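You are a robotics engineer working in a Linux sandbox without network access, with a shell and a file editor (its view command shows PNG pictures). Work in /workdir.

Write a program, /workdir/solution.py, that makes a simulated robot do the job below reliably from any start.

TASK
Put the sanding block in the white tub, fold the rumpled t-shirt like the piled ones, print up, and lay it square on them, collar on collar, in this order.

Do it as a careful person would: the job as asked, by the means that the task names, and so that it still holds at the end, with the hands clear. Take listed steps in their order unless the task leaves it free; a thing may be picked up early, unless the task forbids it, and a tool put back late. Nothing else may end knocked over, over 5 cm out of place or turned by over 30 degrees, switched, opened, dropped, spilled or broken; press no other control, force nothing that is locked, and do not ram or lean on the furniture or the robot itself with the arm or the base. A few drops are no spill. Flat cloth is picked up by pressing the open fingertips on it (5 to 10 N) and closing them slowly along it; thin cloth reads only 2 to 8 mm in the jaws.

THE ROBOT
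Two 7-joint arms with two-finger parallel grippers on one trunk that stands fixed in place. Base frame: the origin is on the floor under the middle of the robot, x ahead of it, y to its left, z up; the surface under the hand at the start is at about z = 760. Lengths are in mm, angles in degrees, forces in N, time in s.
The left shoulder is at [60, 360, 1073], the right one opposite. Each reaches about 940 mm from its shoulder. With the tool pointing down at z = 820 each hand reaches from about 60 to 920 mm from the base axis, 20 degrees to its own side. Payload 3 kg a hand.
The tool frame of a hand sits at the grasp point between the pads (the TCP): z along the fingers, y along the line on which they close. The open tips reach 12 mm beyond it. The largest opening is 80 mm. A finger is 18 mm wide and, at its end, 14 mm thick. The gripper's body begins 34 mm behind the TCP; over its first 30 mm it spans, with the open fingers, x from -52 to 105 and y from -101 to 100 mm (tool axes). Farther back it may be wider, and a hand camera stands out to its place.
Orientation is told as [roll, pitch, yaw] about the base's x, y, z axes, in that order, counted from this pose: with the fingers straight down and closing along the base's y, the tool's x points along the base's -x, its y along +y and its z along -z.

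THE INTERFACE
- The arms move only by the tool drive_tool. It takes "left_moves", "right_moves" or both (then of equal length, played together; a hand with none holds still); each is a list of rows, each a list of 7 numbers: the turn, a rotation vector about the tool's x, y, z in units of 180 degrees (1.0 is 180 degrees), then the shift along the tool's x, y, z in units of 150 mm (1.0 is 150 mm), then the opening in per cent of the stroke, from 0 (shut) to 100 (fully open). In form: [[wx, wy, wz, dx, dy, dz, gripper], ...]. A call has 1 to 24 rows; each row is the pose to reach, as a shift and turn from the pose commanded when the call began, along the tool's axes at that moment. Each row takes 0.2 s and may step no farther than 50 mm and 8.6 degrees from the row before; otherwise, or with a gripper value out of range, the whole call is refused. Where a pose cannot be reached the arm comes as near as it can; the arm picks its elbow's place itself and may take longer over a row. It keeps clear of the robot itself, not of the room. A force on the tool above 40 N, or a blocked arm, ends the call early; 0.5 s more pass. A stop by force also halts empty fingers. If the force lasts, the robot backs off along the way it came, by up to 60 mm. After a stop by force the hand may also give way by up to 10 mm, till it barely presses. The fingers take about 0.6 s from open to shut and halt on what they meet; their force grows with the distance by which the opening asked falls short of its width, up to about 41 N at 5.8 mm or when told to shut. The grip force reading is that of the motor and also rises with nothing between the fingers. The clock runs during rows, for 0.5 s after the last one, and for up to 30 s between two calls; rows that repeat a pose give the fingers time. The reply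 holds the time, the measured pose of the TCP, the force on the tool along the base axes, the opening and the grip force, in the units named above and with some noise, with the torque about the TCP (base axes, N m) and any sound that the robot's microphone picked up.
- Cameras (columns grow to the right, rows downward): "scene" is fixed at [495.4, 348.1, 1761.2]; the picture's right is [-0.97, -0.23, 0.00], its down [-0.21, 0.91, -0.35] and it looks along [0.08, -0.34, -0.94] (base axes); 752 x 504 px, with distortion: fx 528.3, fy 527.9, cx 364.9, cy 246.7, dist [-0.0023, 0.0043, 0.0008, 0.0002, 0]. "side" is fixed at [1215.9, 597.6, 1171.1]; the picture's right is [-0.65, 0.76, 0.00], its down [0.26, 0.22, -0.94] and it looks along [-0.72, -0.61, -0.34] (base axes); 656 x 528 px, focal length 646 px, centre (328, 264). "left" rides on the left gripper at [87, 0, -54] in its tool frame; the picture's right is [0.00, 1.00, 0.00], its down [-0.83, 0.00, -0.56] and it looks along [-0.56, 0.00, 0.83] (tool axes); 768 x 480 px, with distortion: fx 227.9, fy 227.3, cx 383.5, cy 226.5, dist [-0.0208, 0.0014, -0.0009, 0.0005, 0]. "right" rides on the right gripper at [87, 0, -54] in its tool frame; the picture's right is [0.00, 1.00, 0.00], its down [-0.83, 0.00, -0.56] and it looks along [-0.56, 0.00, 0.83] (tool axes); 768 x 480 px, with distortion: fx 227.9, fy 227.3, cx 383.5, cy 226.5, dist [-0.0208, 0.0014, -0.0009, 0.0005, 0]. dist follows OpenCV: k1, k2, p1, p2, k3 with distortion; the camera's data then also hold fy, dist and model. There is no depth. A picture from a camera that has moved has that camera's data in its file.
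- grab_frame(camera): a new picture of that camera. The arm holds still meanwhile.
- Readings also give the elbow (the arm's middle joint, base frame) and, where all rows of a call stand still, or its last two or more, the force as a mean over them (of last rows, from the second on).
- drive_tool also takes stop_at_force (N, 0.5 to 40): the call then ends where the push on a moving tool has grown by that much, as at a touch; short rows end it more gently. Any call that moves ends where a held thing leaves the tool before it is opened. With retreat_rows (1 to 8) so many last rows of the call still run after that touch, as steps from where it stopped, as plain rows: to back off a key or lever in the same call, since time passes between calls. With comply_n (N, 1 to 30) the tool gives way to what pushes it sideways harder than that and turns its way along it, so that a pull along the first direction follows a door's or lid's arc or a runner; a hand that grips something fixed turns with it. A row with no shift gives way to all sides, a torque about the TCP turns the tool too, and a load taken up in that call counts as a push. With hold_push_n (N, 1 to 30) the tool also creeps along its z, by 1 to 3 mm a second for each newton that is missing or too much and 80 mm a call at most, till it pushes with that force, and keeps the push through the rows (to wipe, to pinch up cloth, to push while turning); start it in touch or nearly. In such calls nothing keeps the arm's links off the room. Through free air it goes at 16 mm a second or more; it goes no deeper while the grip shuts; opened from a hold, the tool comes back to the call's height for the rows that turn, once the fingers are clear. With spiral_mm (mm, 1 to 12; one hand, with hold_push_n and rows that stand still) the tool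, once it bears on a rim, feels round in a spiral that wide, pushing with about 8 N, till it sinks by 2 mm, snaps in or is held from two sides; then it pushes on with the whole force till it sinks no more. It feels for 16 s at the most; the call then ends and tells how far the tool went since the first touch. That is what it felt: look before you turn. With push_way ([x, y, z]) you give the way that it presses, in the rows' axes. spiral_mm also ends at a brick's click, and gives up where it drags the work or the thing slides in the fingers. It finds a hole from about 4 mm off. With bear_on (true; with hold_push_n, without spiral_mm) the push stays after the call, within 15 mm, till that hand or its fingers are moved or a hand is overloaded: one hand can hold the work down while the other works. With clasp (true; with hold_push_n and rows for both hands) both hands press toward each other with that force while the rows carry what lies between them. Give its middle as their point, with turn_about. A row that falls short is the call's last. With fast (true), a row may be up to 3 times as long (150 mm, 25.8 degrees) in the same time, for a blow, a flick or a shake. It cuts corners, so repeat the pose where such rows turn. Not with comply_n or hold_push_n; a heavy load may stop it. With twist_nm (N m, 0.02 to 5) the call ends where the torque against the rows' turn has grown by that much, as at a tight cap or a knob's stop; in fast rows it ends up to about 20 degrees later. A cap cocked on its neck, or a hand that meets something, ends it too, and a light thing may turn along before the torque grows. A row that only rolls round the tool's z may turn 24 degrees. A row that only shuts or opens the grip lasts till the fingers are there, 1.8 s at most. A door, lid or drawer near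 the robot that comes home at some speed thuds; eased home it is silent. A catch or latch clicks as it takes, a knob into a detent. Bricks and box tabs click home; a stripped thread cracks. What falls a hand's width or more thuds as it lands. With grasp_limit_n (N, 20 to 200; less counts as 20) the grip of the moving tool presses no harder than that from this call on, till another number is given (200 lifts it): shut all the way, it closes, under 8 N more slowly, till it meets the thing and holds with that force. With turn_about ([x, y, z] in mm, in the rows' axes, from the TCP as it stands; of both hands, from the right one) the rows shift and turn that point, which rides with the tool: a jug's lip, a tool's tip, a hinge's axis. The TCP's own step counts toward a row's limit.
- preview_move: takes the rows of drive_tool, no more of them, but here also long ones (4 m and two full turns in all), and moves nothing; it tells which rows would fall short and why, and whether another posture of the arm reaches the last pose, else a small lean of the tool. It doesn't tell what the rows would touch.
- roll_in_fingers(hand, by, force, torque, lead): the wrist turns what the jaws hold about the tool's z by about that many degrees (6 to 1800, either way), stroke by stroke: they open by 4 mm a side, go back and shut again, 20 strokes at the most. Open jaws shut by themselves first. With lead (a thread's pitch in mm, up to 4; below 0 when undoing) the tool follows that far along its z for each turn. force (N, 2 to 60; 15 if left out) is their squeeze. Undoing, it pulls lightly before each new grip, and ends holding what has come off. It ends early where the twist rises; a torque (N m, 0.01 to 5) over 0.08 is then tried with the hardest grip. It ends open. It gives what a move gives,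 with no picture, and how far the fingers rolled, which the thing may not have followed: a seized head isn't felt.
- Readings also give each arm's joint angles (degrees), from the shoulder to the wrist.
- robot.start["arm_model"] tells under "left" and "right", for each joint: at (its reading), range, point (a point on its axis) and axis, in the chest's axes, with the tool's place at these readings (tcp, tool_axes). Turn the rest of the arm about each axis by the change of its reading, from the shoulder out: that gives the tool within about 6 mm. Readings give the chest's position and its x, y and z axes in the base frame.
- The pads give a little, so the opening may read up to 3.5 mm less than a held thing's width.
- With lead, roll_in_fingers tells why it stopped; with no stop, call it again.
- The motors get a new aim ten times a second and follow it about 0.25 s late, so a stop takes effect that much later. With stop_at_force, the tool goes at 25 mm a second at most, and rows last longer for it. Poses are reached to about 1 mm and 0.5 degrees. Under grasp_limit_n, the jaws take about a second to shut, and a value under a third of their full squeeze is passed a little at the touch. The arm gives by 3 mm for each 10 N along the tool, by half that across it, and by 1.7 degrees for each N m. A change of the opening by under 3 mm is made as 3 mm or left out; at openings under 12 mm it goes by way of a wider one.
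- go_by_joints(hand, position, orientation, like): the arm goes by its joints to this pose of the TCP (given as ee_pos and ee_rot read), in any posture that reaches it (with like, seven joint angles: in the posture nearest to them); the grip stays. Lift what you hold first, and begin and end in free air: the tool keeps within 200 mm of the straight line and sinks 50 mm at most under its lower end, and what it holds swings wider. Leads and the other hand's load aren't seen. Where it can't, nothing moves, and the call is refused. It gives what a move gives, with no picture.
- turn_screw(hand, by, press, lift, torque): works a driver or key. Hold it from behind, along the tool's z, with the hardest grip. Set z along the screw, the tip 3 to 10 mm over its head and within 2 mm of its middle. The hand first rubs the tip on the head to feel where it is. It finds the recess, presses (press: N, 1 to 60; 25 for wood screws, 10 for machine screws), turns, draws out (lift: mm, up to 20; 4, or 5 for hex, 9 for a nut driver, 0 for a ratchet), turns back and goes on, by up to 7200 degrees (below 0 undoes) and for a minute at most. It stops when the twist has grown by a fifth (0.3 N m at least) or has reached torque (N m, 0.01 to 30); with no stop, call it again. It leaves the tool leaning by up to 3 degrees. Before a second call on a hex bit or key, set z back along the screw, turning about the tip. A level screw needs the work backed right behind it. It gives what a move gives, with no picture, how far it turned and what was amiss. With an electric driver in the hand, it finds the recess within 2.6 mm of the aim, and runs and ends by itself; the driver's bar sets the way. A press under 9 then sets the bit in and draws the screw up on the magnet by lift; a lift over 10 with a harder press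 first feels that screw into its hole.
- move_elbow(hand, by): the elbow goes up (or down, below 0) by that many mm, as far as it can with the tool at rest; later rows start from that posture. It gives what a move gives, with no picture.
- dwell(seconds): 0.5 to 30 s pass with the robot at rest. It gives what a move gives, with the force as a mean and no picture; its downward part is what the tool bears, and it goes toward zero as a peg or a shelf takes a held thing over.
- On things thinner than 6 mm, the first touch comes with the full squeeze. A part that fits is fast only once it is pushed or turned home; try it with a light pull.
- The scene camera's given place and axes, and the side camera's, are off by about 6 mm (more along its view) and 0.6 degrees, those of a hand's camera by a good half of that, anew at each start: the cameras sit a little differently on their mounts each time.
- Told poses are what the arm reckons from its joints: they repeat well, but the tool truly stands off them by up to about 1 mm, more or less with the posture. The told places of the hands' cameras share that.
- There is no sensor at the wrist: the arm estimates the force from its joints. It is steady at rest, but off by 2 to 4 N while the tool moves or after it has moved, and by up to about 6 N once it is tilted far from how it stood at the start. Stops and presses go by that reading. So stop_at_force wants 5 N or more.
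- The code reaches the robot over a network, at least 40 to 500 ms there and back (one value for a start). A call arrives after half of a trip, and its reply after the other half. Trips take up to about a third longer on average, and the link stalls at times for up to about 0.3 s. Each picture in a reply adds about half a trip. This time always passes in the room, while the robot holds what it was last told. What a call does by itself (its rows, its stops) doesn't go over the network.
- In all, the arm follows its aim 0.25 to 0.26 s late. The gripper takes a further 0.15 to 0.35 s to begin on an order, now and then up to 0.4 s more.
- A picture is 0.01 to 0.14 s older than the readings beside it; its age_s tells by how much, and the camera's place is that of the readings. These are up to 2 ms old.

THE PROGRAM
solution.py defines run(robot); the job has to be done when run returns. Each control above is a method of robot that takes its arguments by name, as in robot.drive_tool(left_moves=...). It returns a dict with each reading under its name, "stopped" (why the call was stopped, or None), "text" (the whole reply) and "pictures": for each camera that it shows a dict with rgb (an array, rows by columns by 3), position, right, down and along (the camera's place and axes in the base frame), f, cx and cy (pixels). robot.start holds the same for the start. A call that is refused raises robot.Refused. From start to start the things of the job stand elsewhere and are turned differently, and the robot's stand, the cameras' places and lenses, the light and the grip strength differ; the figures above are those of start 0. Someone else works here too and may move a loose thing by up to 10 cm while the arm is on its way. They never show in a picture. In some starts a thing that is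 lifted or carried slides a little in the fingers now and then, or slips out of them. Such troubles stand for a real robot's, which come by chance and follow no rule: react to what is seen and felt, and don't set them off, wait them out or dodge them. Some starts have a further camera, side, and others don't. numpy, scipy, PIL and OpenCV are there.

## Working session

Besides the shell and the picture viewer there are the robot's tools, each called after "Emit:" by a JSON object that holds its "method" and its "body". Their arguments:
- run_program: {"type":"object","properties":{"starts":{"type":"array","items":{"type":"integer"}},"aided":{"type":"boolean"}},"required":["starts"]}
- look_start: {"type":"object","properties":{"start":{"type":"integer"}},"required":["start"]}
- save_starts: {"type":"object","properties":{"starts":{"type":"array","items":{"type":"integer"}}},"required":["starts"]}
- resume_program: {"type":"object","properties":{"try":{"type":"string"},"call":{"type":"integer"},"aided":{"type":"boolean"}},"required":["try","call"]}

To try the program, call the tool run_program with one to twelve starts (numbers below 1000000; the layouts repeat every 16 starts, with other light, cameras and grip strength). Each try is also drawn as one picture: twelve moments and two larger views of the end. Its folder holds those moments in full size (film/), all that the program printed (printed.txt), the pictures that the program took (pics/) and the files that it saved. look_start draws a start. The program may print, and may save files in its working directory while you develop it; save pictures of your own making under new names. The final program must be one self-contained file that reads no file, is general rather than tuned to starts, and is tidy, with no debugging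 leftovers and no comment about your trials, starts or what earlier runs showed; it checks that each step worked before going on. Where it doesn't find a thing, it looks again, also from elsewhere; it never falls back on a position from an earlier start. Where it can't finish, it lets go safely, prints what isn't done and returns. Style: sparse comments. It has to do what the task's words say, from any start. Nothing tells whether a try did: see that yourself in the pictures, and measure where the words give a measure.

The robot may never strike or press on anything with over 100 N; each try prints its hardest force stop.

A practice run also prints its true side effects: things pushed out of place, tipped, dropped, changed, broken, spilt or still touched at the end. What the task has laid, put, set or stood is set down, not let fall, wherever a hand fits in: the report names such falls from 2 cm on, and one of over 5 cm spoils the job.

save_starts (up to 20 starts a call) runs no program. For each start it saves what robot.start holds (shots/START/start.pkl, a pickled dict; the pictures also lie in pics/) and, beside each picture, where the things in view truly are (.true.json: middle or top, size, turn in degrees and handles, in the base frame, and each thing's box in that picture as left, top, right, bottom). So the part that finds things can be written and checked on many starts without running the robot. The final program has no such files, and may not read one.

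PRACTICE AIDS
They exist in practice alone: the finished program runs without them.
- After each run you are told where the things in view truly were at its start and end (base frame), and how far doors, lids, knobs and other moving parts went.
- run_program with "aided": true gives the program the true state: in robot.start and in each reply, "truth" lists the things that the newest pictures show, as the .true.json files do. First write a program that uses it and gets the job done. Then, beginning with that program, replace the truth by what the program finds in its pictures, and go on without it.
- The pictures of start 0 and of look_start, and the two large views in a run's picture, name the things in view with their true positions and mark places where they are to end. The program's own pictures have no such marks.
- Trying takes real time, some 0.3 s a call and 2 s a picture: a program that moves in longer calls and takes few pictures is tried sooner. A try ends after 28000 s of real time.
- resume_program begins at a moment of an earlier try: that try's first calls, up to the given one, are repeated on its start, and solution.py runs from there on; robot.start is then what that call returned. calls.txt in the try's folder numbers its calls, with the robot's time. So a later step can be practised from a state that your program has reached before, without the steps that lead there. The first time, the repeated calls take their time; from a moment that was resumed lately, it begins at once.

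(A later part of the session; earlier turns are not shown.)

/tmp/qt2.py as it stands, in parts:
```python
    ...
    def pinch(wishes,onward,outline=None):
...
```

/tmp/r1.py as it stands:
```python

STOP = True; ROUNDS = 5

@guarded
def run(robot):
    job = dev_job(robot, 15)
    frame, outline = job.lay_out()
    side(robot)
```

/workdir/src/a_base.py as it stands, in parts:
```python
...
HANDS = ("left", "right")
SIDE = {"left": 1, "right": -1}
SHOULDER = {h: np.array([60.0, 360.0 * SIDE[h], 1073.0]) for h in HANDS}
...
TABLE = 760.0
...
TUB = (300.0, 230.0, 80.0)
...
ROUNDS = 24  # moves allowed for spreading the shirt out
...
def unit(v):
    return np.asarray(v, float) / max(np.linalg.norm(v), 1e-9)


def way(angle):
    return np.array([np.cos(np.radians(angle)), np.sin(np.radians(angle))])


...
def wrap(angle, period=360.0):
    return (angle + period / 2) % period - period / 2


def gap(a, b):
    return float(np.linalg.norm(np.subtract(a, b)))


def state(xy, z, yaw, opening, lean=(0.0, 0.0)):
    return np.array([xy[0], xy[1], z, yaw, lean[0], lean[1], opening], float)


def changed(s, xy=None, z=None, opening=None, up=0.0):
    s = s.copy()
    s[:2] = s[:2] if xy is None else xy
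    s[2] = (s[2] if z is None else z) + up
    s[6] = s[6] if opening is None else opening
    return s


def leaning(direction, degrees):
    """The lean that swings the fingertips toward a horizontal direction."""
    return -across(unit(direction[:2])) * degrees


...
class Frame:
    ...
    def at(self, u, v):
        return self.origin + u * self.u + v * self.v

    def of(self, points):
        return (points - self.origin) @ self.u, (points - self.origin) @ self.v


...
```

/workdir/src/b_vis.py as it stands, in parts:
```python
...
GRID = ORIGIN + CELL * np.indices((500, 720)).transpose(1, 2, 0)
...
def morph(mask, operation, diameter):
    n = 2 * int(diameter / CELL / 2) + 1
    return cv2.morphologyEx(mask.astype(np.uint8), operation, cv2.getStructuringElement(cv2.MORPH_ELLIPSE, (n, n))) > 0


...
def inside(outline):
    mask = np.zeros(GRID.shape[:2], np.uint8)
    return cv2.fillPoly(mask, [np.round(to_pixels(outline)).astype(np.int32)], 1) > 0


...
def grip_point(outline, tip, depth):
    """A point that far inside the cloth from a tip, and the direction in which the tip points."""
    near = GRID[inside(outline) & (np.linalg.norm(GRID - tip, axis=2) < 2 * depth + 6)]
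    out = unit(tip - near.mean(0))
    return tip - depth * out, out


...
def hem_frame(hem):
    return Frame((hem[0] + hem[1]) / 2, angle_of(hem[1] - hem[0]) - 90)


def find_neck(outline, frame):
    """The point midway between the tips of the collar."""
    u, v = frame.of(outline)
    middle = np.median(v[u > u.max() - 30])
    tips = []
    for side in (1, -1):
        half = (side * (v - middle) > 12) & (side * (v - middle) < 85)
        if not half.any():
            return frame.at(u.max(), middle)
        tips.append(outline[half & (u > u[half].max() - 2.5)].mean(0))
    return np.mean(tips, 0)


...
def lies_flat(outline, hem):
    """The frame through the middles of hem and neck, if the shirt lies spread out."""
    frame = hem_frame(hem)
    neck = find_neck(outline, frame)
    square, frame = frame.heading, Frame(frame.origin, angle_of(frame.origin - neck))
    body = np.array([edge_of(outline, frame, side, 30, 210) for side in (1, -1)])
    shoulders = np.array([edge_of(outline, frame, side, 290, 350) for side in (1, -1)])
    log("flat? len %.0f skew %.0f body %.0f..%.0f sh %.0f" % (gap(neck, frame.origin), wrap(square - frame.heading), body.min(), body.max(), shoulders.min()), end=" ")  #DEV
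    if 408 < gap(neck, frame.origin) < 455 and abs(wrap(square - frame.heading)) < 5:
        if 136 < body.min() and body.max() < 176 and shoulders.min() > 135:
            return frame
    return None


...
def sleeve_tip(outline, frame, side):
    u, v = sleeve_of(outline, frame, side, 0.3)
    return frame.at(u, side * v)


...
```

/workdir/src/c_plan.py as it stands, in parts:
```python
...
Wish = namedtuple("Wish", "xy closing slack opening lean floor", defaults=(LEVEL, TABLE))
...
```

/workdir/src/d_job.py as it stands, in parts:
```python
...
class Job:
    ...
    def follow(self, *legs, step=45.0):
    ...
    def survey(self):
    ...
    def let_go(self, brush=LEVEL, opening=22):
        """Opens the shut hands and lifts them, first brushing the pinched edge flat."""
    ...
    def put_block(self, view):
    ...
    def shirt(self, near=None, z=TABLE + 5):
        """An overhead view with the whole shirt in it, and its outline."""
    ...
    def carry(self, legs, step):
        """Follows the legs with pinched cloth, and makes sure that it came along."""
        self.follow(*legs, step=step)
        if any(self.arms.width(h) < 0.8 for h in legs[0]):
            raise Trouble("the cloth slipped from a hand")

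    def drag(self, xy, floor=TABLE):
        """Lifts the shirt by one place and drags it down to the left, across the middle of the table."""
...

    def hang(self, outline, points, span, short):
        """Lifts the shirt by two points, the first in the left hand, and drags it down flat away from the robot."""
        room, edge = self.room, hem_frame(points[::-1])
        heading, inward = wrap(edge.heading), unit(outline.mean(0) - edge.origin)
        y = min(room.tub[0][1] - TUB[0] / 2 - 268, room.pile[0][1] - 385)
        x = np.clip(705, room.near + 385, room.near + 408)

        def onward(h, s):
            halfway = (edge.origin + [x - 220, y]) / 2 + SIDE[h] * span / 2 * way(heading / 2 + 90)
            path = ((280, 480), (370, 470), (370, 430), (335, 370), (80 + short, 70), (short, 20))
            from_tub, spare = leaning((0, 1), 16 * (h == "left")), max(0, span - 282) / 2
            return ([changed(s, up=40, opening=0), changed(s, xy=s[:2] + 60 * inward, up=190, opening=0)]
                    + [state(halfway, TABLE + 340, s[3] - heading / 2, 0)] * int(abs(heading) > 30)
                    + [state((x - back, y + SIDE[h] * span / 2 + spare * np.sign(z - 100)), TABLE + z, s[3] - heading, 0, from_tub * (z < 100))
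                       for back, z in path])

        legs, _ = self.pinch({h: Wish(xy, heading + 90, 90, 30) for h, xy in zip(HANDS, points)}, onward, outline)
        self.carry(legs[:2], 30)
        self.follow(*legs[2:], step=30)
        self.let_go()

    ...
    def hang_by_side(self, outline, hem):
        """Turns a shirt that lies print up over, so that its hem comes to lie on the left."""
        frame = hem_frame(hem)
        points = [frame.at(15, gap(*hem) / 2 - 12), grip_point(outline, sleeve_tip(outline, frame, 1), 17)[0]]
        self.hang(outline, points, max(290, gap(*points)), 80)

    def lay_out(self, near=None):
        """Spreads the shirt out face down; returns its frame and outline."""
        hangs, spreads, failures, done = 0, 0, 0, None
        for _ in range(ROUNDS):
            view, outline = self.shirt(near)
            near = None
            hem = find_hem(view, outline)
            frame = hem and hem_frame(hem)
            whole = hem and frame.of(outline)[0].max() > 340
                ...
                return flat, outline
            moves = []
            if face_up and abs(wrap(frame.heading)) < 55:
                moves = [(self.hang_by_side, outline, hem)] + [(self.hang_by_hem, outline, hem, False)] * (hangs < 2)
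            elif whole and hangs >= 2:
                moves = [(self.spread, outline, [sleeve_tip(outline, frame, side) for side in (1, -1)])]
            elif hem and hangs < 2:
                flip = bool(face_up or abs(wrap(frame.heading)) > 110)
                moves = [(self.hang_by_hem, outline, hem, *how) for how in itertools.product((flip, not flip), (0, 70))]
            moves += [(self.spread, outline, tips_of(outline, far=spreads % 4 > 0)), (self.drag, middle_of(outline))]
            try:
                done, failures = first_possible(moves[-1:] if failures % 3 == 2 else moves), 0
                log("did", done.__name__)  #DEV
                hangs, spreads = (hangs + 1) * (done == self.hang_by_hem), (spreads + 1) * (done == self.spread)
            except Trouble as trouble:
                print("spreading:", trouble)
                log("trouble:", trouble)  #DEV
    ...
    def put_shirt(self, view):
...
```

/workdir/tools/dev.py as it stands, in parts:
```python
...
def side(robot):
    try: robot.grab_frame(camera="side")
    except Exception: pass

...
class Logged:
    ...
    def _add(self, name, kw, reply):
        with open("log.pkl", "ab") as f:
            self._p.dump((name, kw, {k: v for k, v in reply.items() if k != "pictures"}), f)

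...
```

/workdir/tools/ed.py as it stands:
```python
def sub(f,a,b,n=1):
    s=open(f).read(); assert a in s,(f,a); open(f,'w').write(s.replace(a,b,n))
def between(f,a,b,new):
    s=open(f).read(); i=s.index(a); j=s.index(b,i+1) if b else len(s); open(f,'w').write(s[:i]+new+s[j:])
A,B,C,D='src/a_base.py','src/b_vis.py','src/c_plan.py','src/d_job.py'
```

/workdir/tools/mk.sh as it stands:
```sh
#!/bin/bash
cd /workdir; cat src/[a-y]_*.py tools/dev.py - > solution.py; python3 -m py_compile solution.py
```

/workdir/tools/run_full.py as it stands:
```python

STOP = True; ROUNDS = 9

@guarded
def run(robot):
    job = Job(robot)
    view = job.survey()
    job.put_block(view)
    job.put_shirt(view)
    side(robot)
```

View /workdir/view/a.png

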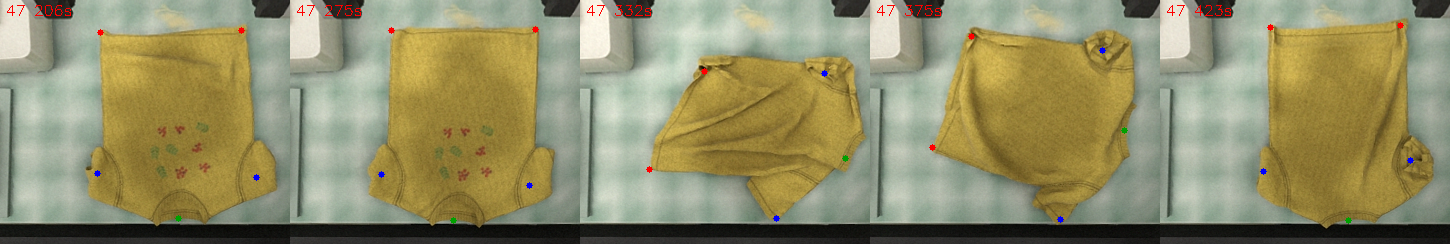

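```bash
cd /workdir && python3 - <<'E'
exec(open('tools/ed.py').read())
sub(D,'''        points = [frame.at(15, gap(*hem) / 2 - 12), grip_point(outline, sleeve_tip(outline, frame, 1), 17)[0]]
        self.hang(outline, points, max(290, gap(*points)), 80)''','''        u, v = frame.of(outline)
        points = [frame.at(15, gap(*hem) / 2 - 12), frame.at(u[v > min(125, v.max() - 20)].max() - 22, min(125, v.max() - 20))]
        self.hang(outline, points, max(290, gap(*points) - 5), 60)''')
E
tools/mk.sh < tools/run_full.py
T="[(410,400,0,2),(428,395,3,2),(400,410,-4,2),(200,560,80,0)]"
(python3 /tmp/qt2.py 15,5,1,2 "$T" > /tmp/o1 &
python3 /tmp/qt2.py 9,13,0,6 "$T" > /tmp/o2; wait); cat /tmp/o1 /tmp/o2
```

```text
15 (410, 400, 0, 2) [12, 12] m-39 k46 -88^12/137^0 hands 94@0 arms 150@[5, 9, 19] wall -39@[22, 4]
15 (428, 395, 3, 2) [12, 12] m-20 k38 65^0/140^0 hands 94@0 arms 150@[4, 9, 19] wall -20@[21, 4]
15 (400, 410, -4, 2) [12, 12] m-1 k20 58^0/73^12 hands 94@0 arms 69@[0, 4, 9] wall -1@[23, 4]
15 (200, 560, 80, 0) [12, 12] m35 k0 -100^0/80^0
5 (410, 400, 0, 2) [12, 12] m58 k0 62^0/77^2
5 (428, 395, 3, 2) [12, 12] m67 k0 -85^12/80^6
5 (400, 410, -4, 2) [12, 12] m52 k0 58^0/88^0
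5 (200, 560, 80, 0) [12, 12] m36 k0 -100^0/80^0
1 (410, 400, 0, 2) [12, 12] m25 k5 62^0/122^0
1 (428, 395, 3, 2) [12, 12] m22 k0 65^0/95^0
1 (400, 410, -4, 2) [9, 12] m32 k6 73^0/88^12
1 (200, 560, 80, 0) [12, 12] m35 k0 -100^0/80^0
2 (410, 400, 0, 2) [12, 12] m-38 k42 -88^12/137^0 hands 94@0 arms 149@[36, 19, 15] wall -38@[22, 4]
2 (428, 395, 3, 2) [12, 12] m-19 k36 65^0/140^0 hands 94@0 arms 150@[4, 9, 19] wall -19@[21, 4]
2 (400, 410, -4, 2) [12, 12] m30 k6 58^0/88^12
2 (200, 560, 80, 0) [12, 12] m35 k0 -100^0/80^0
9 (410, 400, 0, 2) [12, 12] m92 k0 62^0/92^0
9 (428, 395, 3, 2) [12, 12] m94 k0 -55^0/95^0
9 (400, 410, -4, 2) [12, 12] m58 k0 58^0/88^0
9 (200, 560, 80, 0) [12, 12] m18 k0 -100^0/80^0
13 (410, 400, 0, 2) [12, 12] m35 k0 -43^8/92^0
13 (428, 395, 3, 2) [12, 12] m21 k0 -40^12/95^0
13 (400, 410, -4, 2) [12, 12] m35 k0 43^16/88^0
13 (200, 560, 80, 0) [12, 12] m31 k0 -100^0/80^0
0 (410, 400, 0, 2) [12, 12] m26 k0 62^0/92^0
0 (428, 395, 3, 2) [12, 12] m39 k0 -55^4/95^0
0 (400, 410, -4, 2) [12, 12] m80 k0 73^0/88^0
0 (200, 560, 80, 0) [12, 12] m33 k14 -100^0/80^12
6 (410, 400, 0, 2) [12, 12] m60 k0 62^0/77^2
6 (428, 395, 3, 2) [12, 12] m68 k0 -85^12/80^6
6 (400, 410, -4, 2) [12, 12] m51 k0 58^0/88^0
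6 (200, 560, 80, 0) [12, 12] m17 k0 -100^12/80^0
```

```bash
cd /workdir && python3 - <<'E'
exec(open('tools/ed.py').read())
s=open(D).read()
a=s.index('    def hang(self'); b=s.index('    def lay_out(')
new='''    def hang(self, outline, points, span, rough):
        """Lifts the shirt by two points, the first in the left hand, and drags it down flat away from the robot.

        A rough hang needs less room: it ends sooner and the wrists turn less than the shirt.
        """
        room, edge = self.room, hem_frame(points[::-1])
        heading, inward = wrap(edge.heading), unit(outline.mean(0) - edge.origin)
        short, turn = (60, -heading / 3) if rough else (0, -heading)
        x = np.clip(705, room.near + 385, room.near + 408)
        y = min(room.tub[0][1] - TUB[0] / 2 - 268, room.pile[0][1] - 385)
        spare = max(0, span - 282) / 2
        path = ((280, spare, 480), (370, spare, 470), (370, spare, 430), (335, spare, 370), (80 + short, -spare, 70), (short, -spare, 20))

        def onward(h, s):
            halfway = (edge.origin + [x - 220, y]) / 2 + SIDE[h] * span / 2 * way(heading / 2 + 90)
            from_tub = leaning((0, 1), 16 * (h == "left"))
            return ([changed(s, up=40, opening=0), changed(s, xy=s[:2] + 60 * inward, up=190, opening=0)]
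                    + [state(halfway, TABLE + 340, s[3] + turn / 2, 0)] * int(abs(heading) > 30)
                    + [state((x - back, y + aside + SIDE[h] * span / 2), TABLE + z, s[3] + turn, 0, from_tub * (z < 100))
                       for back, aside, z in path])

        legs, _ = self.pinch({h: Wish(xy, heading + 90, 90, 30) for h, xy in zip(HANDS, points)}, onward, outline)
        self.carry(legs[:2], 30)
        self.follow(*legs[2:], step=30)
        self.let_go()

    def hang_by_hem(self, outline, hem, flip, rough=False):
        """Lays the shirt down with its collar toward the robot; with flip, turned over."""
        points = [hem_frame(hem).at(15, side * (gap(*hem) / 2 - 12)) for side in (1, -1)]
        self.hang(outline, points[::-1] if flip else points, np.clip(gap(*points), 262, 282), rough)

    def hang_by_side(self, outline, hem):
        """Turns the shirt over by its left shoulder and the corner below it; the hem comes to lie on the left."""
        frame = hem_frame(hem)
        u, v = frame.of(outline)
        out = min(125, v.max() - 20)
        points = [frame.at(15, gap(*hem) / 2 - 12), frame.at(u[v > out].max() - 22, out)]
        self.hang(outline, points, max(290, gap(*points) - 5), True)

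'''
s=s[:a]+new+s[b:]
s=s.replace("itertools.product((flip, not flip), (0, 70))","itertools.product((flip, not flip), (False, True))")
open(D,'w').write(s)
E
tools/mk.sh < tools/run_full.py
T="[(410,400,0,2),(428,395,3,2),(400,410,-4,2),(420,385,1,2)]"
(python3 /tmp/qt2.py 15,5,1,2 "$T" > /tmp/o1 &
python3 /tmp/qt2.py 9,13,0,6 "$T" > /tmp/o2; wait); cat /tmp/o1 /tmp/o2
```

```text
15 (410, 400, 0, 2) [12, 12] m3 k10 62^0/77^12 hands 94@0 arms 102@[5, 9, 19] wall 3@[20, 4]
15 (428, 395, 3, 2) [12, 12] m15 k37 65^0/80^12 hands 94@0 arms 110@[5, 9, 19] wall 15@[20, 4]
15 (400, 410, -4, 2) [12, 12] m17 k20 58^0/73^12
15 (420, 385, 1, 2) [12, 12] m12 k24 -87^0/78^12 hands 94@0 arms 125@[5, 9, 19] wall 12@[20, 4]
5 (410, 400, 0, 2) [12, 12] m87 k0 62^0/77^2
5 (428, 395, 3, 2) [12, 12] m87 k0 -85^12/80^6
5 (400, 410, -4, 2) [12, 12] m93 k0 58^0/88^0
5 (420, 385, 1, 2) [12, 12] m87 k0 -87^0/78^6
1 (410, 400, 0, 2) [12, 12] m35 k0 62^0/92^0
1 (428, 395, 3, 2) [12, 12] m35 k0 65^0/95^0
1 (400, 410, -4, 2) [9, 12] m35 k0 73^0/88^0
1 (420, 385, 1, 2) [12, 12] m35 k0 63^0/93^0
2 (410, 400, 0, 2) [12, 12] m3 k14 62^0/77^12 hands 94@0 arms 102@[5, 9, 19] wall 3@[20, 4]
2 (428, 395, 3, 2) [12, 12] m15 k35 65^0/80^12 hands 94@0 arms 110@[5, 9, 19] wall 15@[20, 4]
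2 (400, 410, -4, 2) [12, 12] m30 k6 58^0/88^12
2 (420, 385, 1, 2) [12, 12] m12 k30 -87^0/78^12 hands 94@0 arms 125@[5, 9, 19] wall 12@[20, 4]
9 (410, 400, 0, 2) [12, 12] m94 k0 62^0/92^0
9 (428, 395, 3, 2) [12, 12] m94 k0 -55^0/95^0
9 (400, 410, -4, 2) [12, 12] m94 k0 58^0/88^0
9 (420, 385, 1, 2) [12, 12] m94 k0 -87^0/93^0
13 (410, 400, 0, 2) [12, 12] m33 k0 -43^8/92^0
13 (428, 395, 3, 2) [12, 12] m35 k0 -40^12/95^0
13 (400, 410, -4, 2) [12, 12] m25 k0 43^16/88^0
13 (420, 385, 1, 2) [12, 12] m35 k0 -42^12/93^0
0 (410, 400, 0, 2) [12, 12] m64 k0 62^0/92^0
0 (428, 395, 3, 2) [12, 12] m76 k0 -55^4/95^0
0 (400, 410, -4, 2) [12, 12] m51 k0 73^0/88^0
0 (420, 385, 1, 2) [12, 12] m73 k0 -87^8/93^0
6 (410, 400, 0, 2) [12, 12] m87 k0 62^0/77^2
6 (428, 395, 3, 2) [12, 12] m87 k0 -85^12/80^6
6 (400, 410, -4, 2) [12, 12] m93 k0 58^0/88^0
6 (420, 385, 1, 2) [12, 12] m87 k0 -87^0/78^6
```

```bash
cd /workdir && python3 - <<'E'
exec(open('tools/ed.py').read())
sub(D,'''        path = ((280, spare, 480), (370, spare, 470), (370, spare, 430), (335, spare, 370), (80 + short, -spare, 70), (short, -spare, 20))
''','''        left = spare + rough * max(0, room.wall - SHOULDER["right"][1] + 230)
        path = ((280, left, 480), (370, left, 470), (370, left, 430), (335, left, 370), (80 + short, -spare, 70), (short, -spare, 20))
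''')
E
tools/mk.sh < tools/run_full.py
T="[(410,400,0,2),(428,395,3,2),(400,410,-4,2),(420,385,1,2)]"
(python3 /tmp/qt2.py 15 "$T" > /tmp/o1 &
python3 /tmp/qt2.py 2 "$T" > /tmp/o2; wait); cat /tmp/o1 /tmp/o2; tools/mk.sh < /tmp/r1.py
```

```text
15 (410, 400, 0, 2) [12, 12] m6 k10 62^0/77^12 hands 94@0 arms 102@[5, 9, 19] wall 6@[20, 4]
15 (428, 395, 3, 2) [12, 12] m17 k37 65^0/80^12
15 (400, 410, -4, 2) [12, 12] m35 k20 58^0/73^12
15 (420, 385, 1, 2) [12, 12] m14 k24 -87^0/78^12 hands 94@0 arms 125@[5, 9, 19] wall 14@[20, 4]
2 (410, 400, 0, 2) [12, 12] m5 k14 62^0/77^12 hands 94@0 arms 102@[5, 9, 19] wall 5@[20, 4]
2 (428, 395, 3, 2) [12, 12] m17 k35 65^0/80^12
2 (400, 410, -4, 2) [12, 12] m30 k6 58^0/88^12
2 (420, 385, 1, 2) [12, 12] m14 k30 -87^0/78^12 hands 94@0 arms 125@[5, 9, 19] wall 14@[20, 4]
```

Emit:
{"method": "resume_program", "body": {"try": "050_start47", "call": 93, "aided": true}}

```text
start 47: the program ran to its end; ended at 346 s after 57 calls; force stops 0; side effects: none; picture: runs/056_start47/film.png
truly, at the start (base frame, mm): sanding block middle [493.0, -201.0, 774.0], turned -29.0 degrees; shirt tub top [646.0, 295.0, 764.0], turned -87.0 degrees; yellow t-shirt middle [332.0, 82.0, 792.0], its own corners (two of the hem, then the upper outer ends) [[258.0, 54.0, 761.0], [325.0, 83.0, 761.0], [409.0, 2.0, 761.0], [257.0, 139.0, 761.0]], the middle of its top edge [419.0, 85.0, 765.0], 21% lying open; drying box door middle [751.0, -176.0, 887.0], turned to 0.0 degrees (shut 0.0, open 110.0); white tub middle [646.0, 295.0, 800.0], turned -87.0 degrees; drying box knob middle [744.0, -354.0, 840.0], turned to -35.0 degrees (shut -35.0, open 35.0); folded yellow t-shirt middle [364.0, 362.0, 800.0], turned -91.0 degrees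; paint cup middle [670.0, 500.0, 790.0], turned -90.0 degrees; folded yellow t-shirt middle [362.0, 352.0, 779.0], turned -93.0 degrees; shirt pile board middle [362.0, 357.0, 764.0], turned -92.0 degrees; bead jar lid middle [820.0, 510.0, 847.0], turned -90.0 degrees; drying box plug middle [670.0, -548.0, 920.0], turned 180.0 degrees; bead jar middle [820.0, 510.0, 805.0], turned -90.0 degrees; glue bowl middle [670.0, 615.0, 780.0], turned -90.0 degrees; drying box cord middle [721.0, -490.0, 791.0]; press screw middle [970.0, 219.0, 963.0], turned to 0.0 degrees (shut 0.0, open 1620.0)
truly, at the end (base frame, mm): sanding block middle [671.0, 297.0, 778.0], turned 4.0 degrees; shirt tub top [646.0, 295.0, 764.0], turned -87.0 degrees; yellow t-shirt middle [405.0, -140.0, 766.0], its own corners (two of the hem, then the upper outer ends) [[625.0, 6.0, 770.0], [624.0, -257.0, 775.0], [289.0, -222.0, 769.0], [299.0, 1.0, 761.0]], the middle of its top edge [215.0, -159.0, 762.0], 81% lying open; folded yellow t-shirt middle [364.0, 362.0, 800.0], turned -91.0 degrees; folded yellow t-shirt middle [362.0, 352.0, 779.0], turned -93.0 degrees; shirt pile board middle [362.0, 357.0, 764.0], turned -92.0 degrees; drying box door middle [751.0, -176.0, 887.0], turned to 0.0 degrees (shut 0.0, open 110.0); white tub middle [646.0, 295.0, 800.0], turned -87.0 degrees
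truly, parts that move: drying box door turns from 0 (shut) to 110 (open) degrees: 0 at the start, 0 to 0 on the way, 0 at the end; drying box knob turns from -35 (shut) to 35 (open) degrees: -35 at the start, -35 to -35 on the way, -35 at the end; press screw turns from 0 (shut) to 1620 (open) degrees: 0 at the start, 0 to 0 on the way, 0 at the end; press ram slides from 0 (shut) to 36 (open) mm: 0 at the start, 0 to 0 on the way, 0 at the end; press plate slides from 0 (shut) to 14 (open) mm: -0 at the start, -0 to -0 on the way, -0 at the end
```

```bash
cd /workdir && cat runs/056_start47/dev.txt | cut -c1-220 | head -24; python3 tools/lay.py 056 47
```

```text
hemcost 0.5 [206] lay_out [[631, -269], [621, 33]] 2 up 
{m17} {r 27>0} {r 22>40} w0.02 w0.01 [219] shift [0, 1] [0, 0]
[226] pinched l[608,21,774,64,0,0] w4.2 r[266,-4,775,94,1,0] w3.4
{r 9>22} {wall 39} did hang_by_side
hemcost 2.6 [257] lay_out [[579, 7], [336, 54]] 79  
{m10} {l -28>0} {r 30>10} w0.03 w0.05 [272] shift [0, 0] [0, 4]
[278] pinched l[346,36,775,-101,0,0] w3.7 r[565,0,778,79,0,0] w3.6
did hang_by_hem
hemcost 2.8 flat? len 426 skew -6 body 136..149 sh 134 [305] lay_out [[640, -246], [634, 2]] 1  
{m14} w0.02 w0.04 [313] shift [1, 0] [0, 4]
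[322] pinched l[622,-12,775,1,0,0] w3.6 r[625,-230,777,1,0,0] w4.1
did hang_by_hem
hemcost 0.8 flat? len 419 skew -5 body 137..162 sh 142 [344] lay_out [[624, -270], [626, 0]] 0  FLAT
```

View /workdir/view/a.png

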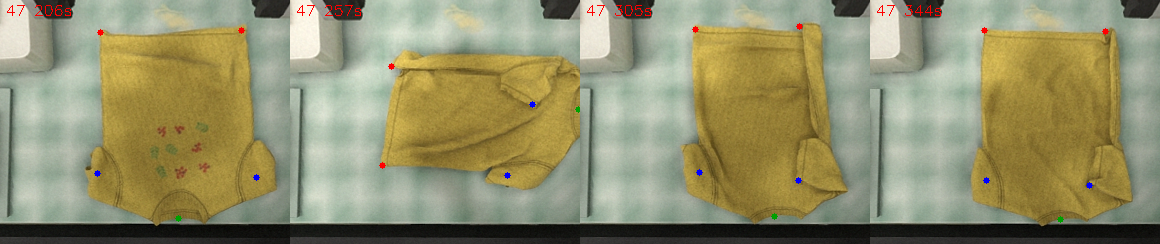

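```bash
cd /workdir && python3 - <<'E'
exec(open('tools/ed.py').read())
sub(D,'''out = min(125, v.max() - 20)''','''out = min(155, v.max() - 20)''')
sub(B,'''    if 408 < gap(neck, frame.origin) < 455 and abs''','''    if gap(*hem) > 283 and 408 < gap(neck, frame.origin) < 455 and abs''')
E
cat > tools/run_stress.py <<'E'

STOP = True; ROUNDS = 16

@guarded
def run(robot):
    job = Job(robot)
    view = job.survey()
    job.put_block(view)
    rng = np.random.default_rng(int(robot.start["right_ee_pos"][0] * 10) + int(robot.start["pictures"]["left"]["rgb"].sum() % 1000))
    for _ in range(2):
        _, outline = job.shirt()
        spots = GRID[morph(inside(outline), cv2.MORPH_ERODE, 50)]
        with suppress(Trouble):
            job.drag(spots[rng.integers(len(spots))])
    job.put_shirt(job.shirt()[0])
    side(robot)
E
tools/mk.sh < tools/run_stress.py
```

```text
(no output)
```

Emit:
{"method": "run_program", "body": {"starts": [0,2,3,5,7,9,12,15], "aided": true}}

```text
start 0: the program ran to its end; ended at 726 s after 337 calls; force stops 0; side effects: none; picture: runs/057_start0/film.png
truly, at the start (base frame, mm): sanding block middle [602.0, -239.0, 774.0], turned -116.0 degrees; shirt tub top [816.0, 253.0, 764.0], turned -90.0 degrees; yellow t-shirt middle [502.0, 30.0, 792.0], its own corners (two of the hem, then the upper outer ends) [[423.0, 34.0, 761.0], [496.0, 34.0, 761.0], [540.0, -74.0, 761.0], [456.0, 112.0, 761.0]], the middle of its top edge [583.0, -2.0, 765.0], 20% lying open; folded yellow t-shirt middle [519.0, 337.0, 800.0], turned -92.0 degrees; folded yellow t-shirt middle [518.0, 326.0, 779.0], turned -94.0 degrees; shirt pile board middle [518.0, 332.0, 764.0], turned -93.0 degrees; drying box door middle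 [901.0, -226.0, 887.0], turned to 0.0 degrees (shut 0.0, open 110.0); drying box plug middle [820.0, -598.0, 920.0], turned 180.0 degrees; drying box knob middle [894.0, -404.0, 840.0], turned to -35.0 degrees (shut -35.0, open 35.0); white tub middle [816.0, 253.0, 800.0], turned -90.0 degrees; paint cup middle [820.0, 450.0, 790.0], turned -90.0 degrees; drying box cord middle [871.0, -540.0, 791.0]
truly, at the end (base frame, mm): sanding block middle [838.0, 253.0, 778.0], turned -177.0 degrees; shirt tub top [816.0, 253.0, 764.0], turned -90.0 degrees; yellow t-shirt middle [537.0, -172.0, 767.0], its own corners (two of the hem, then the upper outer ends) [[765.0, -44.0, 762.0], [760.0, -301.0, 773.0], [403.0, -271.0, 775.0], [458.0, 1.0, 761.0]], the middle of its top edge [348.0, -182.0, 762.0], 82% lying open; drying box door middle [901.0, -226.0, 887.0], turned to 0.0 degrees (shut 0.0, open 110.0); drying box knob middle [894.0, -404.0, 840.0], turned to -35.0 degrees (shut -35.0, open 35.0); drying box cord middle [871.0, -540.0, 791.0]; white tub middle [816.0, 253.0, 800.0], turned -90.0 degrees; press plate middle [1120.0, 150.0, 829.0], slid to -0.0 (shut 0.0, open 14.0); press ram middle [1120.0, 150.0, 861.0], slid to 0.0 (shut 0.0, open 36.0); folded yellow t-shirt middle [518.0, 326.0, 779.0], turned -94.0 degrees; folded yellow t-shirt middle [519.0, 337.0, 800.0], turned -92.0 degrees; shirt pile board middle [518.0, 332.0, 764.0], turned -93.0 degrees
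truly, parts that move: drying box door turns from 0 (shut) to 110 (open) degrees: 0 at the start, 0 to 0 on the way, 0 at the end; drying box knob turns from -35 (shut) to 35 (open) degrees: -35 at the start, -35 to -35 on the way, -35 at the end; press screw turns from 0 (shut) to 1620 (open) degrees: 0 at the start, 0 to 0 on the way, 0 at the end; kitchen scale tare button slides from 0 (shut) to 2 (open) mm: -0 at the start, -0 to -0 on the way, -0 at the end; press ram slides from 0 (shut) to 36 (open) mm: 0 at the start, 0 to 0 on the way, 0 at the end; press plate slides from 0 (shut) to 14 (open) mm: -0 at the start, -0 to -0 on the way, -0 at the end
shirt: the shirt could not be spread out
FAILED Trouble('the shirt could not be spread out')

start 2: the program ran to its end; ended at 375 s after 174 calls; force stops 0; side effects: none; picture: runs/057_start2/film.png
truly, at the start (base frame, mm): sanding block middle [482.0, -246.0, 774.0], turned -100.0 degrees; shirt tub top [663.0, 292.0, 764.0], turned -92.0 degrees; yellow t-shirt middle [377.0, 70.0, 792.0], its own corners (two of the hem, then the upper outer ends) [[298.0, 68.0, 761.0], [371.0, 74.0, 761.0], [423.0, -30.0, 761.0], [325.0, 149.0, 761.0]], the middle of its top edge [460.0, 45.0, 765.0], 21% lying open; folded yellow t-shirt middle [369.0, 390.0, 800.0], turned -89.0 degrees; white tub middle [663.0, 292.0, 800.0], turned -92.0 degrees; folded yellow t-shirt middle [369.0, 382.0, 779.0], turned -92.0 degrees; drying box door middle [751.0, -176.0, 887.0], turned to 0.0 degrees (shut 0.0, open 110.0); shirt pile board middle [368.0, 385.0, 764.0], turned -91.0 degrees; paint cup middle [670.0, 500.0, 790.0], turned -90.0 degrees; drying box knob middle [744.0, -354.0, 840.0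], turned to -35.0 degrees (shut -35.0, open 35.0); bead jar lid middle [820.0, 510.0, 847.0], turned -90.0 degrees
truly, at the end (base frame, mm): sanding block middle [689.0, 295.0, 778.0], turned 3.0 degrees; shirt tub top [663.0, 292.0, 764.0], turned -92.0 degrees; yellow t-shirt middle [413.0, -106.0, 769.0], its own corners (two of the hem, then the upper outer ends) [[597.0, -106.0, 777.0], [623.0, -143.0, 792.0], [298.0, -85.0, 775.0], [314.0, 2.0, 769.0]], the middle of its top edge [218.0, -93.0, 762.0], 48% lying open; folded yellow t-shirt middle [369.0, 390.0, 800.0], turned -89.0 degrees; folded yellow t-shirt middle [369.0, 382.0, 779.0], turned -92.0 degrees; shirt pile board middle [368.0, 385.0, 764.0], turned -91.0 degrees; drying box door middle [751.0, -176.0, 887.0], turned to 0.0 degrees (shut 0.0, open 110.0)
truly, parts that move: drying box door turns from 0 (shut) to 110 (open) degrees: 0 at the start, 0 to 0 on the way, 0 at the end; drying box knob turns from -35 (shut) to 35 (open) degrees: -35 at the start, -35 to -35 on the way, -35 at the end; press screw turns from 0 (shut) to 1620 (open) degrees: 0 at the start, 0 to 0 on the way, 0 at the end; kitchen scale tare button slides from 0 (shut) to 2 (open) mm: -0 at the start, -0 to -0 on the way, -0 at the end; press ram slides from 0 (shut) to 36 (open) mm: 0 at the start, 0 to 0 on the way, 0 at the end; press plate slides from 0 (shut) to 14 (open) mm: -0 at the start, -0 to -0 on the way, -0 at the end; drying box fan turns from 0 (shut) to 360 (open) degrees: 0 at the start, 0 to 0 on the way, 0 at the end
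shirt: a side did not fold straight
FAILED Trouble('a side did not fold straight')

start 3: the program ran to its end; ended at 705 s after 293 calls; force stops 0; side effects: none; picture: runs/057_start3/film.png
truly, at the start (base frame, mm): sanding block middle [608.0, -287.0, 774.0], turned -28.0 degrees; shirt tub top [745.0, 255.0, 764.0], turned -90.0 degrees; yellow t-shirt middle [471.0, 6.0, 792.0], its own corners (two of the hem, then the upper outer ends) [[398.0, -26.0, 761.0], [463.0, 7.0, 761.0], [551.0, -70.0, 761.0], [392.0, 59.0, 761.0]], the middle of its top edge [557.0, 14.0, 765.0], 20% lying open; drying box plug middle [770.0, -598.0, 920.0], turned 180.0 degrees; drying box knob middle [844.0, -404.0, 840.0], turned to -35.0 degrees (shut -35.0, open 35.0); drying box door middle [851.0, -226.0, 887.0], turned to 0.0 degrees (shut 0.0, open 110.0); folded yellow t-shirt middle [467.0, 303.0, 800.0], turned -87.0 degrees; folded yellow t-shirt middle [467.0, 296.0, 779.0], turned -90.0 degrees; drying box cord middle [821.0, -540.0, 791.0]; shirt pile board middle [466.0, 298.0, 764.0], turned -88.0 degrees; white tub middle [745.0, 255.0, 800.0], turned -90.0 degrees
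truly, at the end (base frame, mm): sanding block middle [762.0, 254.0, 778.0], turned 0.0 degrees; shirt tub top [745.0, 255.0, 764.0], turned -90.0 degrees; yellow t-shirt middle [458.0, 295.0, 823.0], its own corners (two of the hem, then the upper outer ends) [[552.0, 345.0, 818.0], [526.0, 233.0, 816.0], [449.0, 194.0, 780.0], [476.0, 350.0, 825.0]], the middle of its top edge [577.0, 275.0, 812.0], 29% lying open; folded yellow t-shirt middle [467.0, 303.0, 800.0], turned -87.0 degrees; folded yellow t-shirt middle [467.0, 296.0, 779.0], turned -90.0 degrees; shirt pile board middle [466.0, 298.0, 764.0], turned -88.0 degrees; white tub middle [745.0, 255.0, 800.0], turned -90.0 degrees
truly, parts that move: drying box knob turns from -35 (shut) to 35 (open) degrees: -35 at the start, -35 to -35 on the way, -35 at the end; drying box door turns from 0 (shut) to 110 (open) degrees: 0 at the start, 0 to 0 on the way, 0 at the end; drying box fan turns from 0 (shut) to 360 (open) degrees: 0 at the start, 0 to 0 on the way, 0 at the end; press screw turns from 0 (shut) to 1620 (open) degrees: 0 at the start, 0 to 0 on the way, 0 at the end; kitchen scale tare button slides from 0 (shut) to 2 (open) mm: -0 at the start, -0 to -0 on the way, -0 at the end; press ram slides from 0 (shut) to 36 (open) mm: 0 at the start, 0 to 0 on the way, 0 at the end; press plate slides from 0 (shut) to 14 (open) mm: -0 at the start, -0 to -0 on the way, -0 at the end
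block: the fingers did not close on the block

start 5: the program ran to its end; ended at 677 s after 316 calls; force stops 0; side effects: none; picture: runs/057_start5/film.png
truly, at the start (base frame, mm): sanding block middle [478.0, -350.0, 774.0], turned -111.0 degrees; shirt tub top [650.0, 198.0, 764.0], turned -88.0 degrees; yellow t-shirt middle [345.0, -44.0, 792.0], its own corners (two of the hem, then the upper outer ends) [[274.0, -79.0, 761.0], [337.0, -43.0, 761.0], [429.0, -116.0, 761.0], [265.0, 5.0, 761.0]], the middle of its top edge [431.0, -32.0, 765.0], 20% lying open; drying box door middle [751.0, -276.0, 887.0], turned to 0.0 degrees (shut 0.0, open 110.0); drying box knob middle [744.0, -454.0, 840.0], turned to -35.0 degrees (shut -35.0, open 35.0); white tub middle [650.0, 198.0, 800.0], turned -88.0 degrees; press screw middle [970.0, 119.0, 963.0], turned to 0.0 degrees (shut 0.0, open 1620.0); drying box plug middle [670.0, -648.0, 920.0], turned 180.0 degrees; press ram middle [970.0, 100.0, 861.0], slid to 0.0 (shut 0.0, open 36.0); drying box cord middle [721.0, -590.0, 791.0]; press plate middle [970.0, 100.0, 829.0], slid to -0.0 (shut 0.0, open 14.0); bead jar lid middle [820.0, 410.0, 847.0], turned -90.0 degrees; paint cup middle [670.0, 400.0, 790.0], turned -90.0 degrees; folded yellow t-shirt middle [369.0, 226.0, 800.0], turned -87.0 degrees
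truly, at the end (base frame, mm): sanding block middle [678.0, 204.0, 778.0], turned -178.0 degrees; shirt tub top [650.0, 198.0, 764.0], turned -88.0 degrees; yellow t-shirt middle [354.0, 227.0, 822.0], its own corners (two of the hem, then the upper outer ends) [[441.0, 270.0, 816.0], [433.0, 176.0, 820.0], [410.0, 162.0, 824.0], [384.0, 328.0, 817.0]], the middle of its top edge [473.0, 242.0, 812.0], 29% lying open; folded yellow t-shirt middle [370.0, 226.0, 800.0], turned -87.0 degrees; folded yellow t-shirt middle [370.0, 219.0, 779.0], turned -90.0 degrees; shirt pile board middle [369.0, 221.0, 764.0], turned -88.0 degrees; white tub middle [650.0, 198.0, 800.0], turned -88.0 degrees
truly, parts that move: drying box door turns from 0 (shut) to 110 (open) degrees: 0 at the start, 0 to 0 on the way, 0 at the end; drying box knob turns from -35 (shut) to 35 (open) degrees: -35 at the start, -35 to -35 on the way, -35 at the end; press screw turns from 0 (shut) to 1620 (open) degrees: 0 at the start, 0 to 0 on the way, 0 at the end; press ram slides from 0 (shut) to 36 (open) mm: 0 at the start, 0 to 0 on the way, 0 at the end; press plate slides from 0 (shut) to 14 (open) mm: -0 at the start, -0 to -0 on the way, -0 at the end; drying box fan turns from 0 (shut) to 360 (open) degrees: 0 at the start, 0 to 0 on the way, 0 at the end

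start 7: the program ran to its end; ended at 450 s after 204 calls; force stops 0; side effects: none; picture: runs/057_start7/film.png
truly, at the start (base frame, mm): sanding block middle [592.0, -284.0, 774.0], turned 146.0 degrees; shirt tub top [745.0, 305.0, 764.0], turned -90.0 degrees; yellow t-shirt middle [475.0, 37.0, 792.0], its own corners (two of the hem, then the upper outer ends) [[397.0, 23.0, 761.0], [468.0, 40.0, 761.0], [535.0, -56.0, 761.0], [412.0, 107.0, 761.0]], the middle of its top edge [561.0, 24.0, 765.0], 20% lying open; drying box door middle [851.0, -176.0, 887.0], turned to 0.0 degrees (shut 0.0, open 110.0); drying box knob middle [844.0, -354.0, 840.0], turned to -35.0 degrees (shut -35.0, open 35.0); folded yellow t-shirt middle [469.0, 358.0, 800.0], turned -89.0 degrees; folded yellow t-shirt middle [468.0, 350.0, 779.0], turned -91.0 degrees; shirt pile board middle [468.0, 353.0, 764.0], turned -90.0 degrees; drying box plug middle [770.0, -548.0, 920.0], turned -180.0 degrees; white tub middle [745.0, 305.0, 800.0], turned -90.0 degrees; drying box cord middle [822.0, -490.0, 791.0]
truly, at the end (base frame, mm): sanding block middle [753.0, 303.0, 778.0], turned 0.0 degrees; shirt tub top [745.0, 305.0, 764.0], turned -90.0 degrees; yellow t-shirt middle [459.0, 352.0, 822.0], its own corners (two of the hem, then the upper outer ends) [[554.0, 426.0, 816.0], [524.0, 306.0, 818.0], [506.0, 264.0, 822.0], [492.0, 352.0, 816.0]], the middle of its top edge [587.0, 347.0, 809.0], 31% lying open; folded yellow t-shirt middle [469.0, 358.0, 800.0], turned -89.0 degrees; folded yellow t-shirt middle [468.0, 350.0, 779.0], turned -91.0 degrees; shirt pile board middle [468.0, 353.0, 764.0], turned -90.0 degrees; white tub middle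 [745.0, 305.0, 800.0], turned -90.0 degrees
truly, parts that move: drying box door turns from 0 (shut) to 110 (open) degrees: 0 at the start, 0 to 0 on the way, 0 at the end; drying box knob turns from -35 (shut) to 35 (open) degrees: -35 at the start, -35 to -35 on the way, -35 at the end; press screw turns from 0 (shut) to 1620 (open) degrees: 0 at the start, 0 to 0 on the way, 0 at the end; press ram slides from 0 (shut) to 36 (open) mm: 0 at the start, 0 to 0 on the way, 0 at the end; press plate slides from 0 (shut) to 14 (open) mm: -0 at the start, -0 to -0 on the way, -0 at the end; kitchen scale tare button slides from 0 (shut) to 2 (open) mm: -0 at the start, -0 to -0 on the way, -0 at the end; drying box fan turns from 0 (shut) to 360 (open) degrees: 0 at the start, 0 to 0 on the way, 0 at the end
block: a move was stopped: stopped in row 3 (left hand): the held thing left the tool; the commanded pose is now the measured one

start 9: the program ran to its end; ended at 770 s after 312 calls; force stops 0; side effects: none; picture: runs/057_start9/film.png
truly, at the start (base frame, mm): sanding block middle [620.0, -261.0, 774.0], turned -91.0 degrees; shirt tub top [758.0, 199.0, 764.0], turned -89.0 degrees; yellow t-shirt middle [433.0, -14.0, 792.0], its own corners (two of the hem, then the upper outer ends) [[354.0, -15.0, 761.0], [427.0, -10.0, 761.0], [479.0, -114.0, 761.0], [382.0, 65.0, 761.0]], the middle of its top edge [516.0, -40.0, 765.0], 20% lying open; folded yellow t-shirt middle [474.0, 224.0, 800.0], turned -88.0 degrees; white tub middle [758.0, 199.0, 800.0], turned -89.0 degrees; folded yellow t-shirt middle [473.0, 216.0, 779.0], turned -90.0 degrees; shirt pile board middle [472.0, 219.0, 764.0], turned -89.0 degrees; paint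 cup middle [770.0, 400.0, 790.0], turned -90.0 degrees; bead jar lid middle [920.0, 410.0, 847.0], turned -90.0 degrees; glue bowl middle [770.0, 515.0, 780.0], turned -90.0 degrees; bead jar middle [920.0, 410.0, 805.0], turned -90.0 degrees; drying box door middle [851.0, -276.0, 887.0], turned to 0.0 degrees (shut 0.0, open 110.0)
truly, at the end (base frame, mm): sanding block middle [785.0, 205.0, 778.0], turned 3.0 degrees; shirt tub top [758.0, 199.0, 764.0], turned -89.0 degrees; yellow t-shirt middle [531.0, -205.0, 766.0], its own corners (two of the hem, then the upper outer ends) [[737.0, -20.0, 768.0], [750.0, -336.0, 762.0], [398.0, -396.0, 777.0], [443.0, -5.0, 761.0]], the middle of its top edge [359.0, -233.0, 762.0], 86% lying open; folded yellow t-shirt middle [473.0, 216.0, 779.0], turned -90.0 degrees; folded yellow t-shirt middle [474.0, 224.0, 800.0], turned -88.0 degrees; shirt pile board middle [472.0, 219.0, 764.0], turned -89.0 degrees; white tub middle [758.0, 199.0, 800.0], turned -89.0 degrees; drying box knob middle [844.0, -454.0, 840.0], turned to -35.0 degrees (shut -35.0, open 35.0); drying box plug middle [770.0, -648.0, 920.0], turned 180.0 degrees; drying box cord middle [821.0, -590.0, 791.0]; drying box door middle [851.0, -276.0, 887.0], turned to 0.0 degrees (shut 0.0, open 110.0)
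truly, parts that move: drying box door turns from 0 (shut) to 110 (open) degrees: 0 at the start, 0 to 0 on the way, 0 at the end; drying box knob turns from -35 (shut) to 35 (open) degrees: -35 at the start, -35 to -35 on the way, -35 at the end; press screw turns from 0 (shut) to 1620 (open) degrees: 0 at the start, 0 to 0 on the way, 0 at the end; kitchen scale tare button slides from 0 (shut) to 2 (open) mm: -0 at the start, -0 to -0 on the way, -0 at the end; press ram slides from 0 (shut) to 36 (open) mm: 0 at the start, 0 to 0 on the way, 0 at the end; press plate slides from 0 (shut) to 14 (open) mm: -0 at the start, -0 to -0 on the way, -0 at the end; drying box fan turns from 0 (shut) to 360 (open) degrees: 0 at the start, 0 to 0 on the way, 0 at the end
shirt: the shirt could not be spread out
FAILED Trouble('the shirt could not be spread out')

start 12: the program ran to its end; ended at 462 s after 201 calls; force stops 0; side effects: none; picture: runs/057_start12/film.png
truly, at the start (base frame, mm): sanding block middle [651.0, -205.0, 774.0], turned -5.0 degrees; shirt tub top [853.0, 301.0, 764.0], turned -91.0 degrees; yellow t-shirt middle [544.0, 43.0, 792.0], its own corners (two of the hem, then the upper outer ends) [[465.0, 36.0, 761.0], [537.0, 47.0, 761.0], [597.0, -53.0, 761.0], [486.0, 118.0, 761.0]], the middle of its top edge [628.0, 24.0, 765.0], 20% lying open; folded yellow t-shirt middle [563.0, 344.0, 800.0], turned -88.0 degrees; folded yellow t-shirt middle [563.0, 336.0, 779.0], turned -90.0 degrees; shirt pile board middle [562.0, 339.0, 764.0], turned -89.0 degrees; drying box plug middle [870.0, -548.0, 920.0], turned 180.0 degrees; drying box door middle [951.0, -176.0, 887.0], turned to 0.0 degrees (shut 0.0, open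 110.0); drying box knob middle [944.0, -354.0, 840.0], turned to -35.0 degrees (shut -35.0, open 35.0); white tub middle [853.0, 301.0, 800.0], turned -91.0 degrees
truly, at the end (base frame, mm): sanding block middle [882.0, 305.0, 778.0], turned 1.0 degrees; shirt tub top [853.0, 301.0, 764.0], turned -91.0 degrees; yellow t-shirt middle [552.0, 338.0, 822.0], its own corners (two of the hem, then the upper outer ends) [[643.0, 363.0, 819.0], [640.0, 300.0, 818.0], [555.0, 305.0, 820.0], [576.0, 360.0, 820.0]], the middle of its top edge [672.0, 336.0, 812.0], 28% lying open; folded yellow t-shirt middle [563.0, 344.0, 800.0], turned -88.0 degrees; folded yellow t-shirt middle [563.0, 336.0, 779.0], turned -90.0 degrees; shirt pile board middle [562.0, 339.0, 764.0], turned -89.0 degrees; white tub middle [853.0, 301.0, 800.0], turned -91.0 degrees
truly, parts that move: drying box door turns from 0 (shut) to 110 (open) degrees: 0 at the start, 0 to 0 on the way, 0 at the end; drying box knob turns from -35 (shut) to 35 (open) degrees: -35 at the start, -35 to -35 on the way, -35 at the end; press screw turns from 0 (shut) to 1620 (open) degrees: 0 at the start, 0 to 0 on the way, 0 at the end; press ram slides from 0 (shut) to 36 (open) mm: 0 at the start, 0 to 0 on the way, 0 at the end; press plate slides from 0 (shut) to 14 (open) mm: -0 at the start, -0 to -0 on the way, -0 at the end

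start 15: the program ran to its end; ended at 675 s after 318 calls; force stops 0; side effects: none; picture: runs/057_start15/film.png
truly, at the start (base frame, mm): sanding block middle [493.0, -201.0, 774.0], turned -29.0 degrees; shirt tub top [646.0, 295.0, 764.0], turned -87.0 degrees; yellow t-shirt middle [332.0, 82.0, 792.0], its own corners (two of the hem, then the upper outer ends) [[258.0, 54.0, 761.0], [325.0, 83.0, 761.0], [409.0, 2.0, 761.0], [257.0, 139.0, 761.0]], the middle of its top edge [419.0, 85.0, 765.0], 21% lying open; drying box door middle [751.0, -176.0, 887.0], turned to 0.0 degrees (shut 0.0, open 110.0); white tub middle [646.0, 295.0, 800.0], turned -87.0 degrees; folded yellow t-shirt middle [364.0, 362.0, 800.0], turned -91.0 degrees; drying box knob middle [744.0, -354.0, 840.0], turned to -35.0 degrees (shut -35.0, open 35.0); folded yellow t-shirt middle [362.0, 352.0, 779.0], turned -93.0 degrees; shirt pile board middle [362.0, 357.0, 764.0], turned -92.0 degrees; paint cup middle [670.0, 500.0, 790.0], turned -90.0 degrees; drying box plug middle [670.0, -548.0, 920.0], turned 180.0 degrees; bead jar lid middle [820.0, 510.0, 847.0], turned -90.0 degrees; drying box cord middle [721.0, -490.0, 791.0]; glue bowl middle [670.0, 615.0, 780.0], turned -90.0 degrees; bead jar middle [820.0, 510.0, 805.0], turned -90.0 degrees
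truly, at the end (base frame, mm): sanding block middle [671.0, 300.0, 778.0], turned 6.0 degrees; shirt tub top [646.0, 295.0, 764.0], turned -87.0 degrees; yellow t-shirt middle [425.0, -109.0, 765.0], its own corners (two of the hem, then the upper outer ends) [[623.0, 53.0, 762.0], [610.0, -261.0, 762.0], [333.0, -328.0, 761.0], [319.0, 69.0, 761.0]], the middle of its top edge [239.0, -115.0, 762.0], 87% lying open; folded yellow t-shirt middle [362.0, 352.0, 779.0], turned -93.0 degrees; folded yellow t-shirt middle [364.0, 362.0, 800.0], turned -91.0 degrees; shirt pile board middle [362.0, 357.0, 764.0], turned -92.0 degrees; white tub middle [646.0, 295.0, 800.0], turned -87.0 degrees; drying box knob middle [744.0, -354.0, 840.0], turned to -35.0 degrees (shut -35.0, open 35.0); drying box plug middle [670.0, -548.0, 920.0], turned 180.0 degrees
truly, parts that move: drying box door turns from 0 (shut) to 110 (open) degrees: 0 at the start, 0 to 0 on the way, 0 at the end; drying box knob turns from -35 (shut) to 35 (open) degrees: -35 at the start, -35 to -35 on the way, -35 at the end; press screw turns from 0 (shut) to 1620 (open) degrees: 0 at the start, 0 to 0 on the way, 0 at the end; kitchen scale tare button slides from 0 (shut) to 2 (open) mm: -0 at the start, -0 to -0 on the way, -0 at the end; press plate slides from 0 (shut) to 14 (open) mm: -0 at the start, -0 to -0 on the way, -0 at the end; press ram slides from 0 (shut) to 36 (open) mm: 0 at the start, 0 to 0 on the way, 0 at the end
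shirt: the shirt could not be spread out
FAILED Trouble('the shirt could not be spread out')
```

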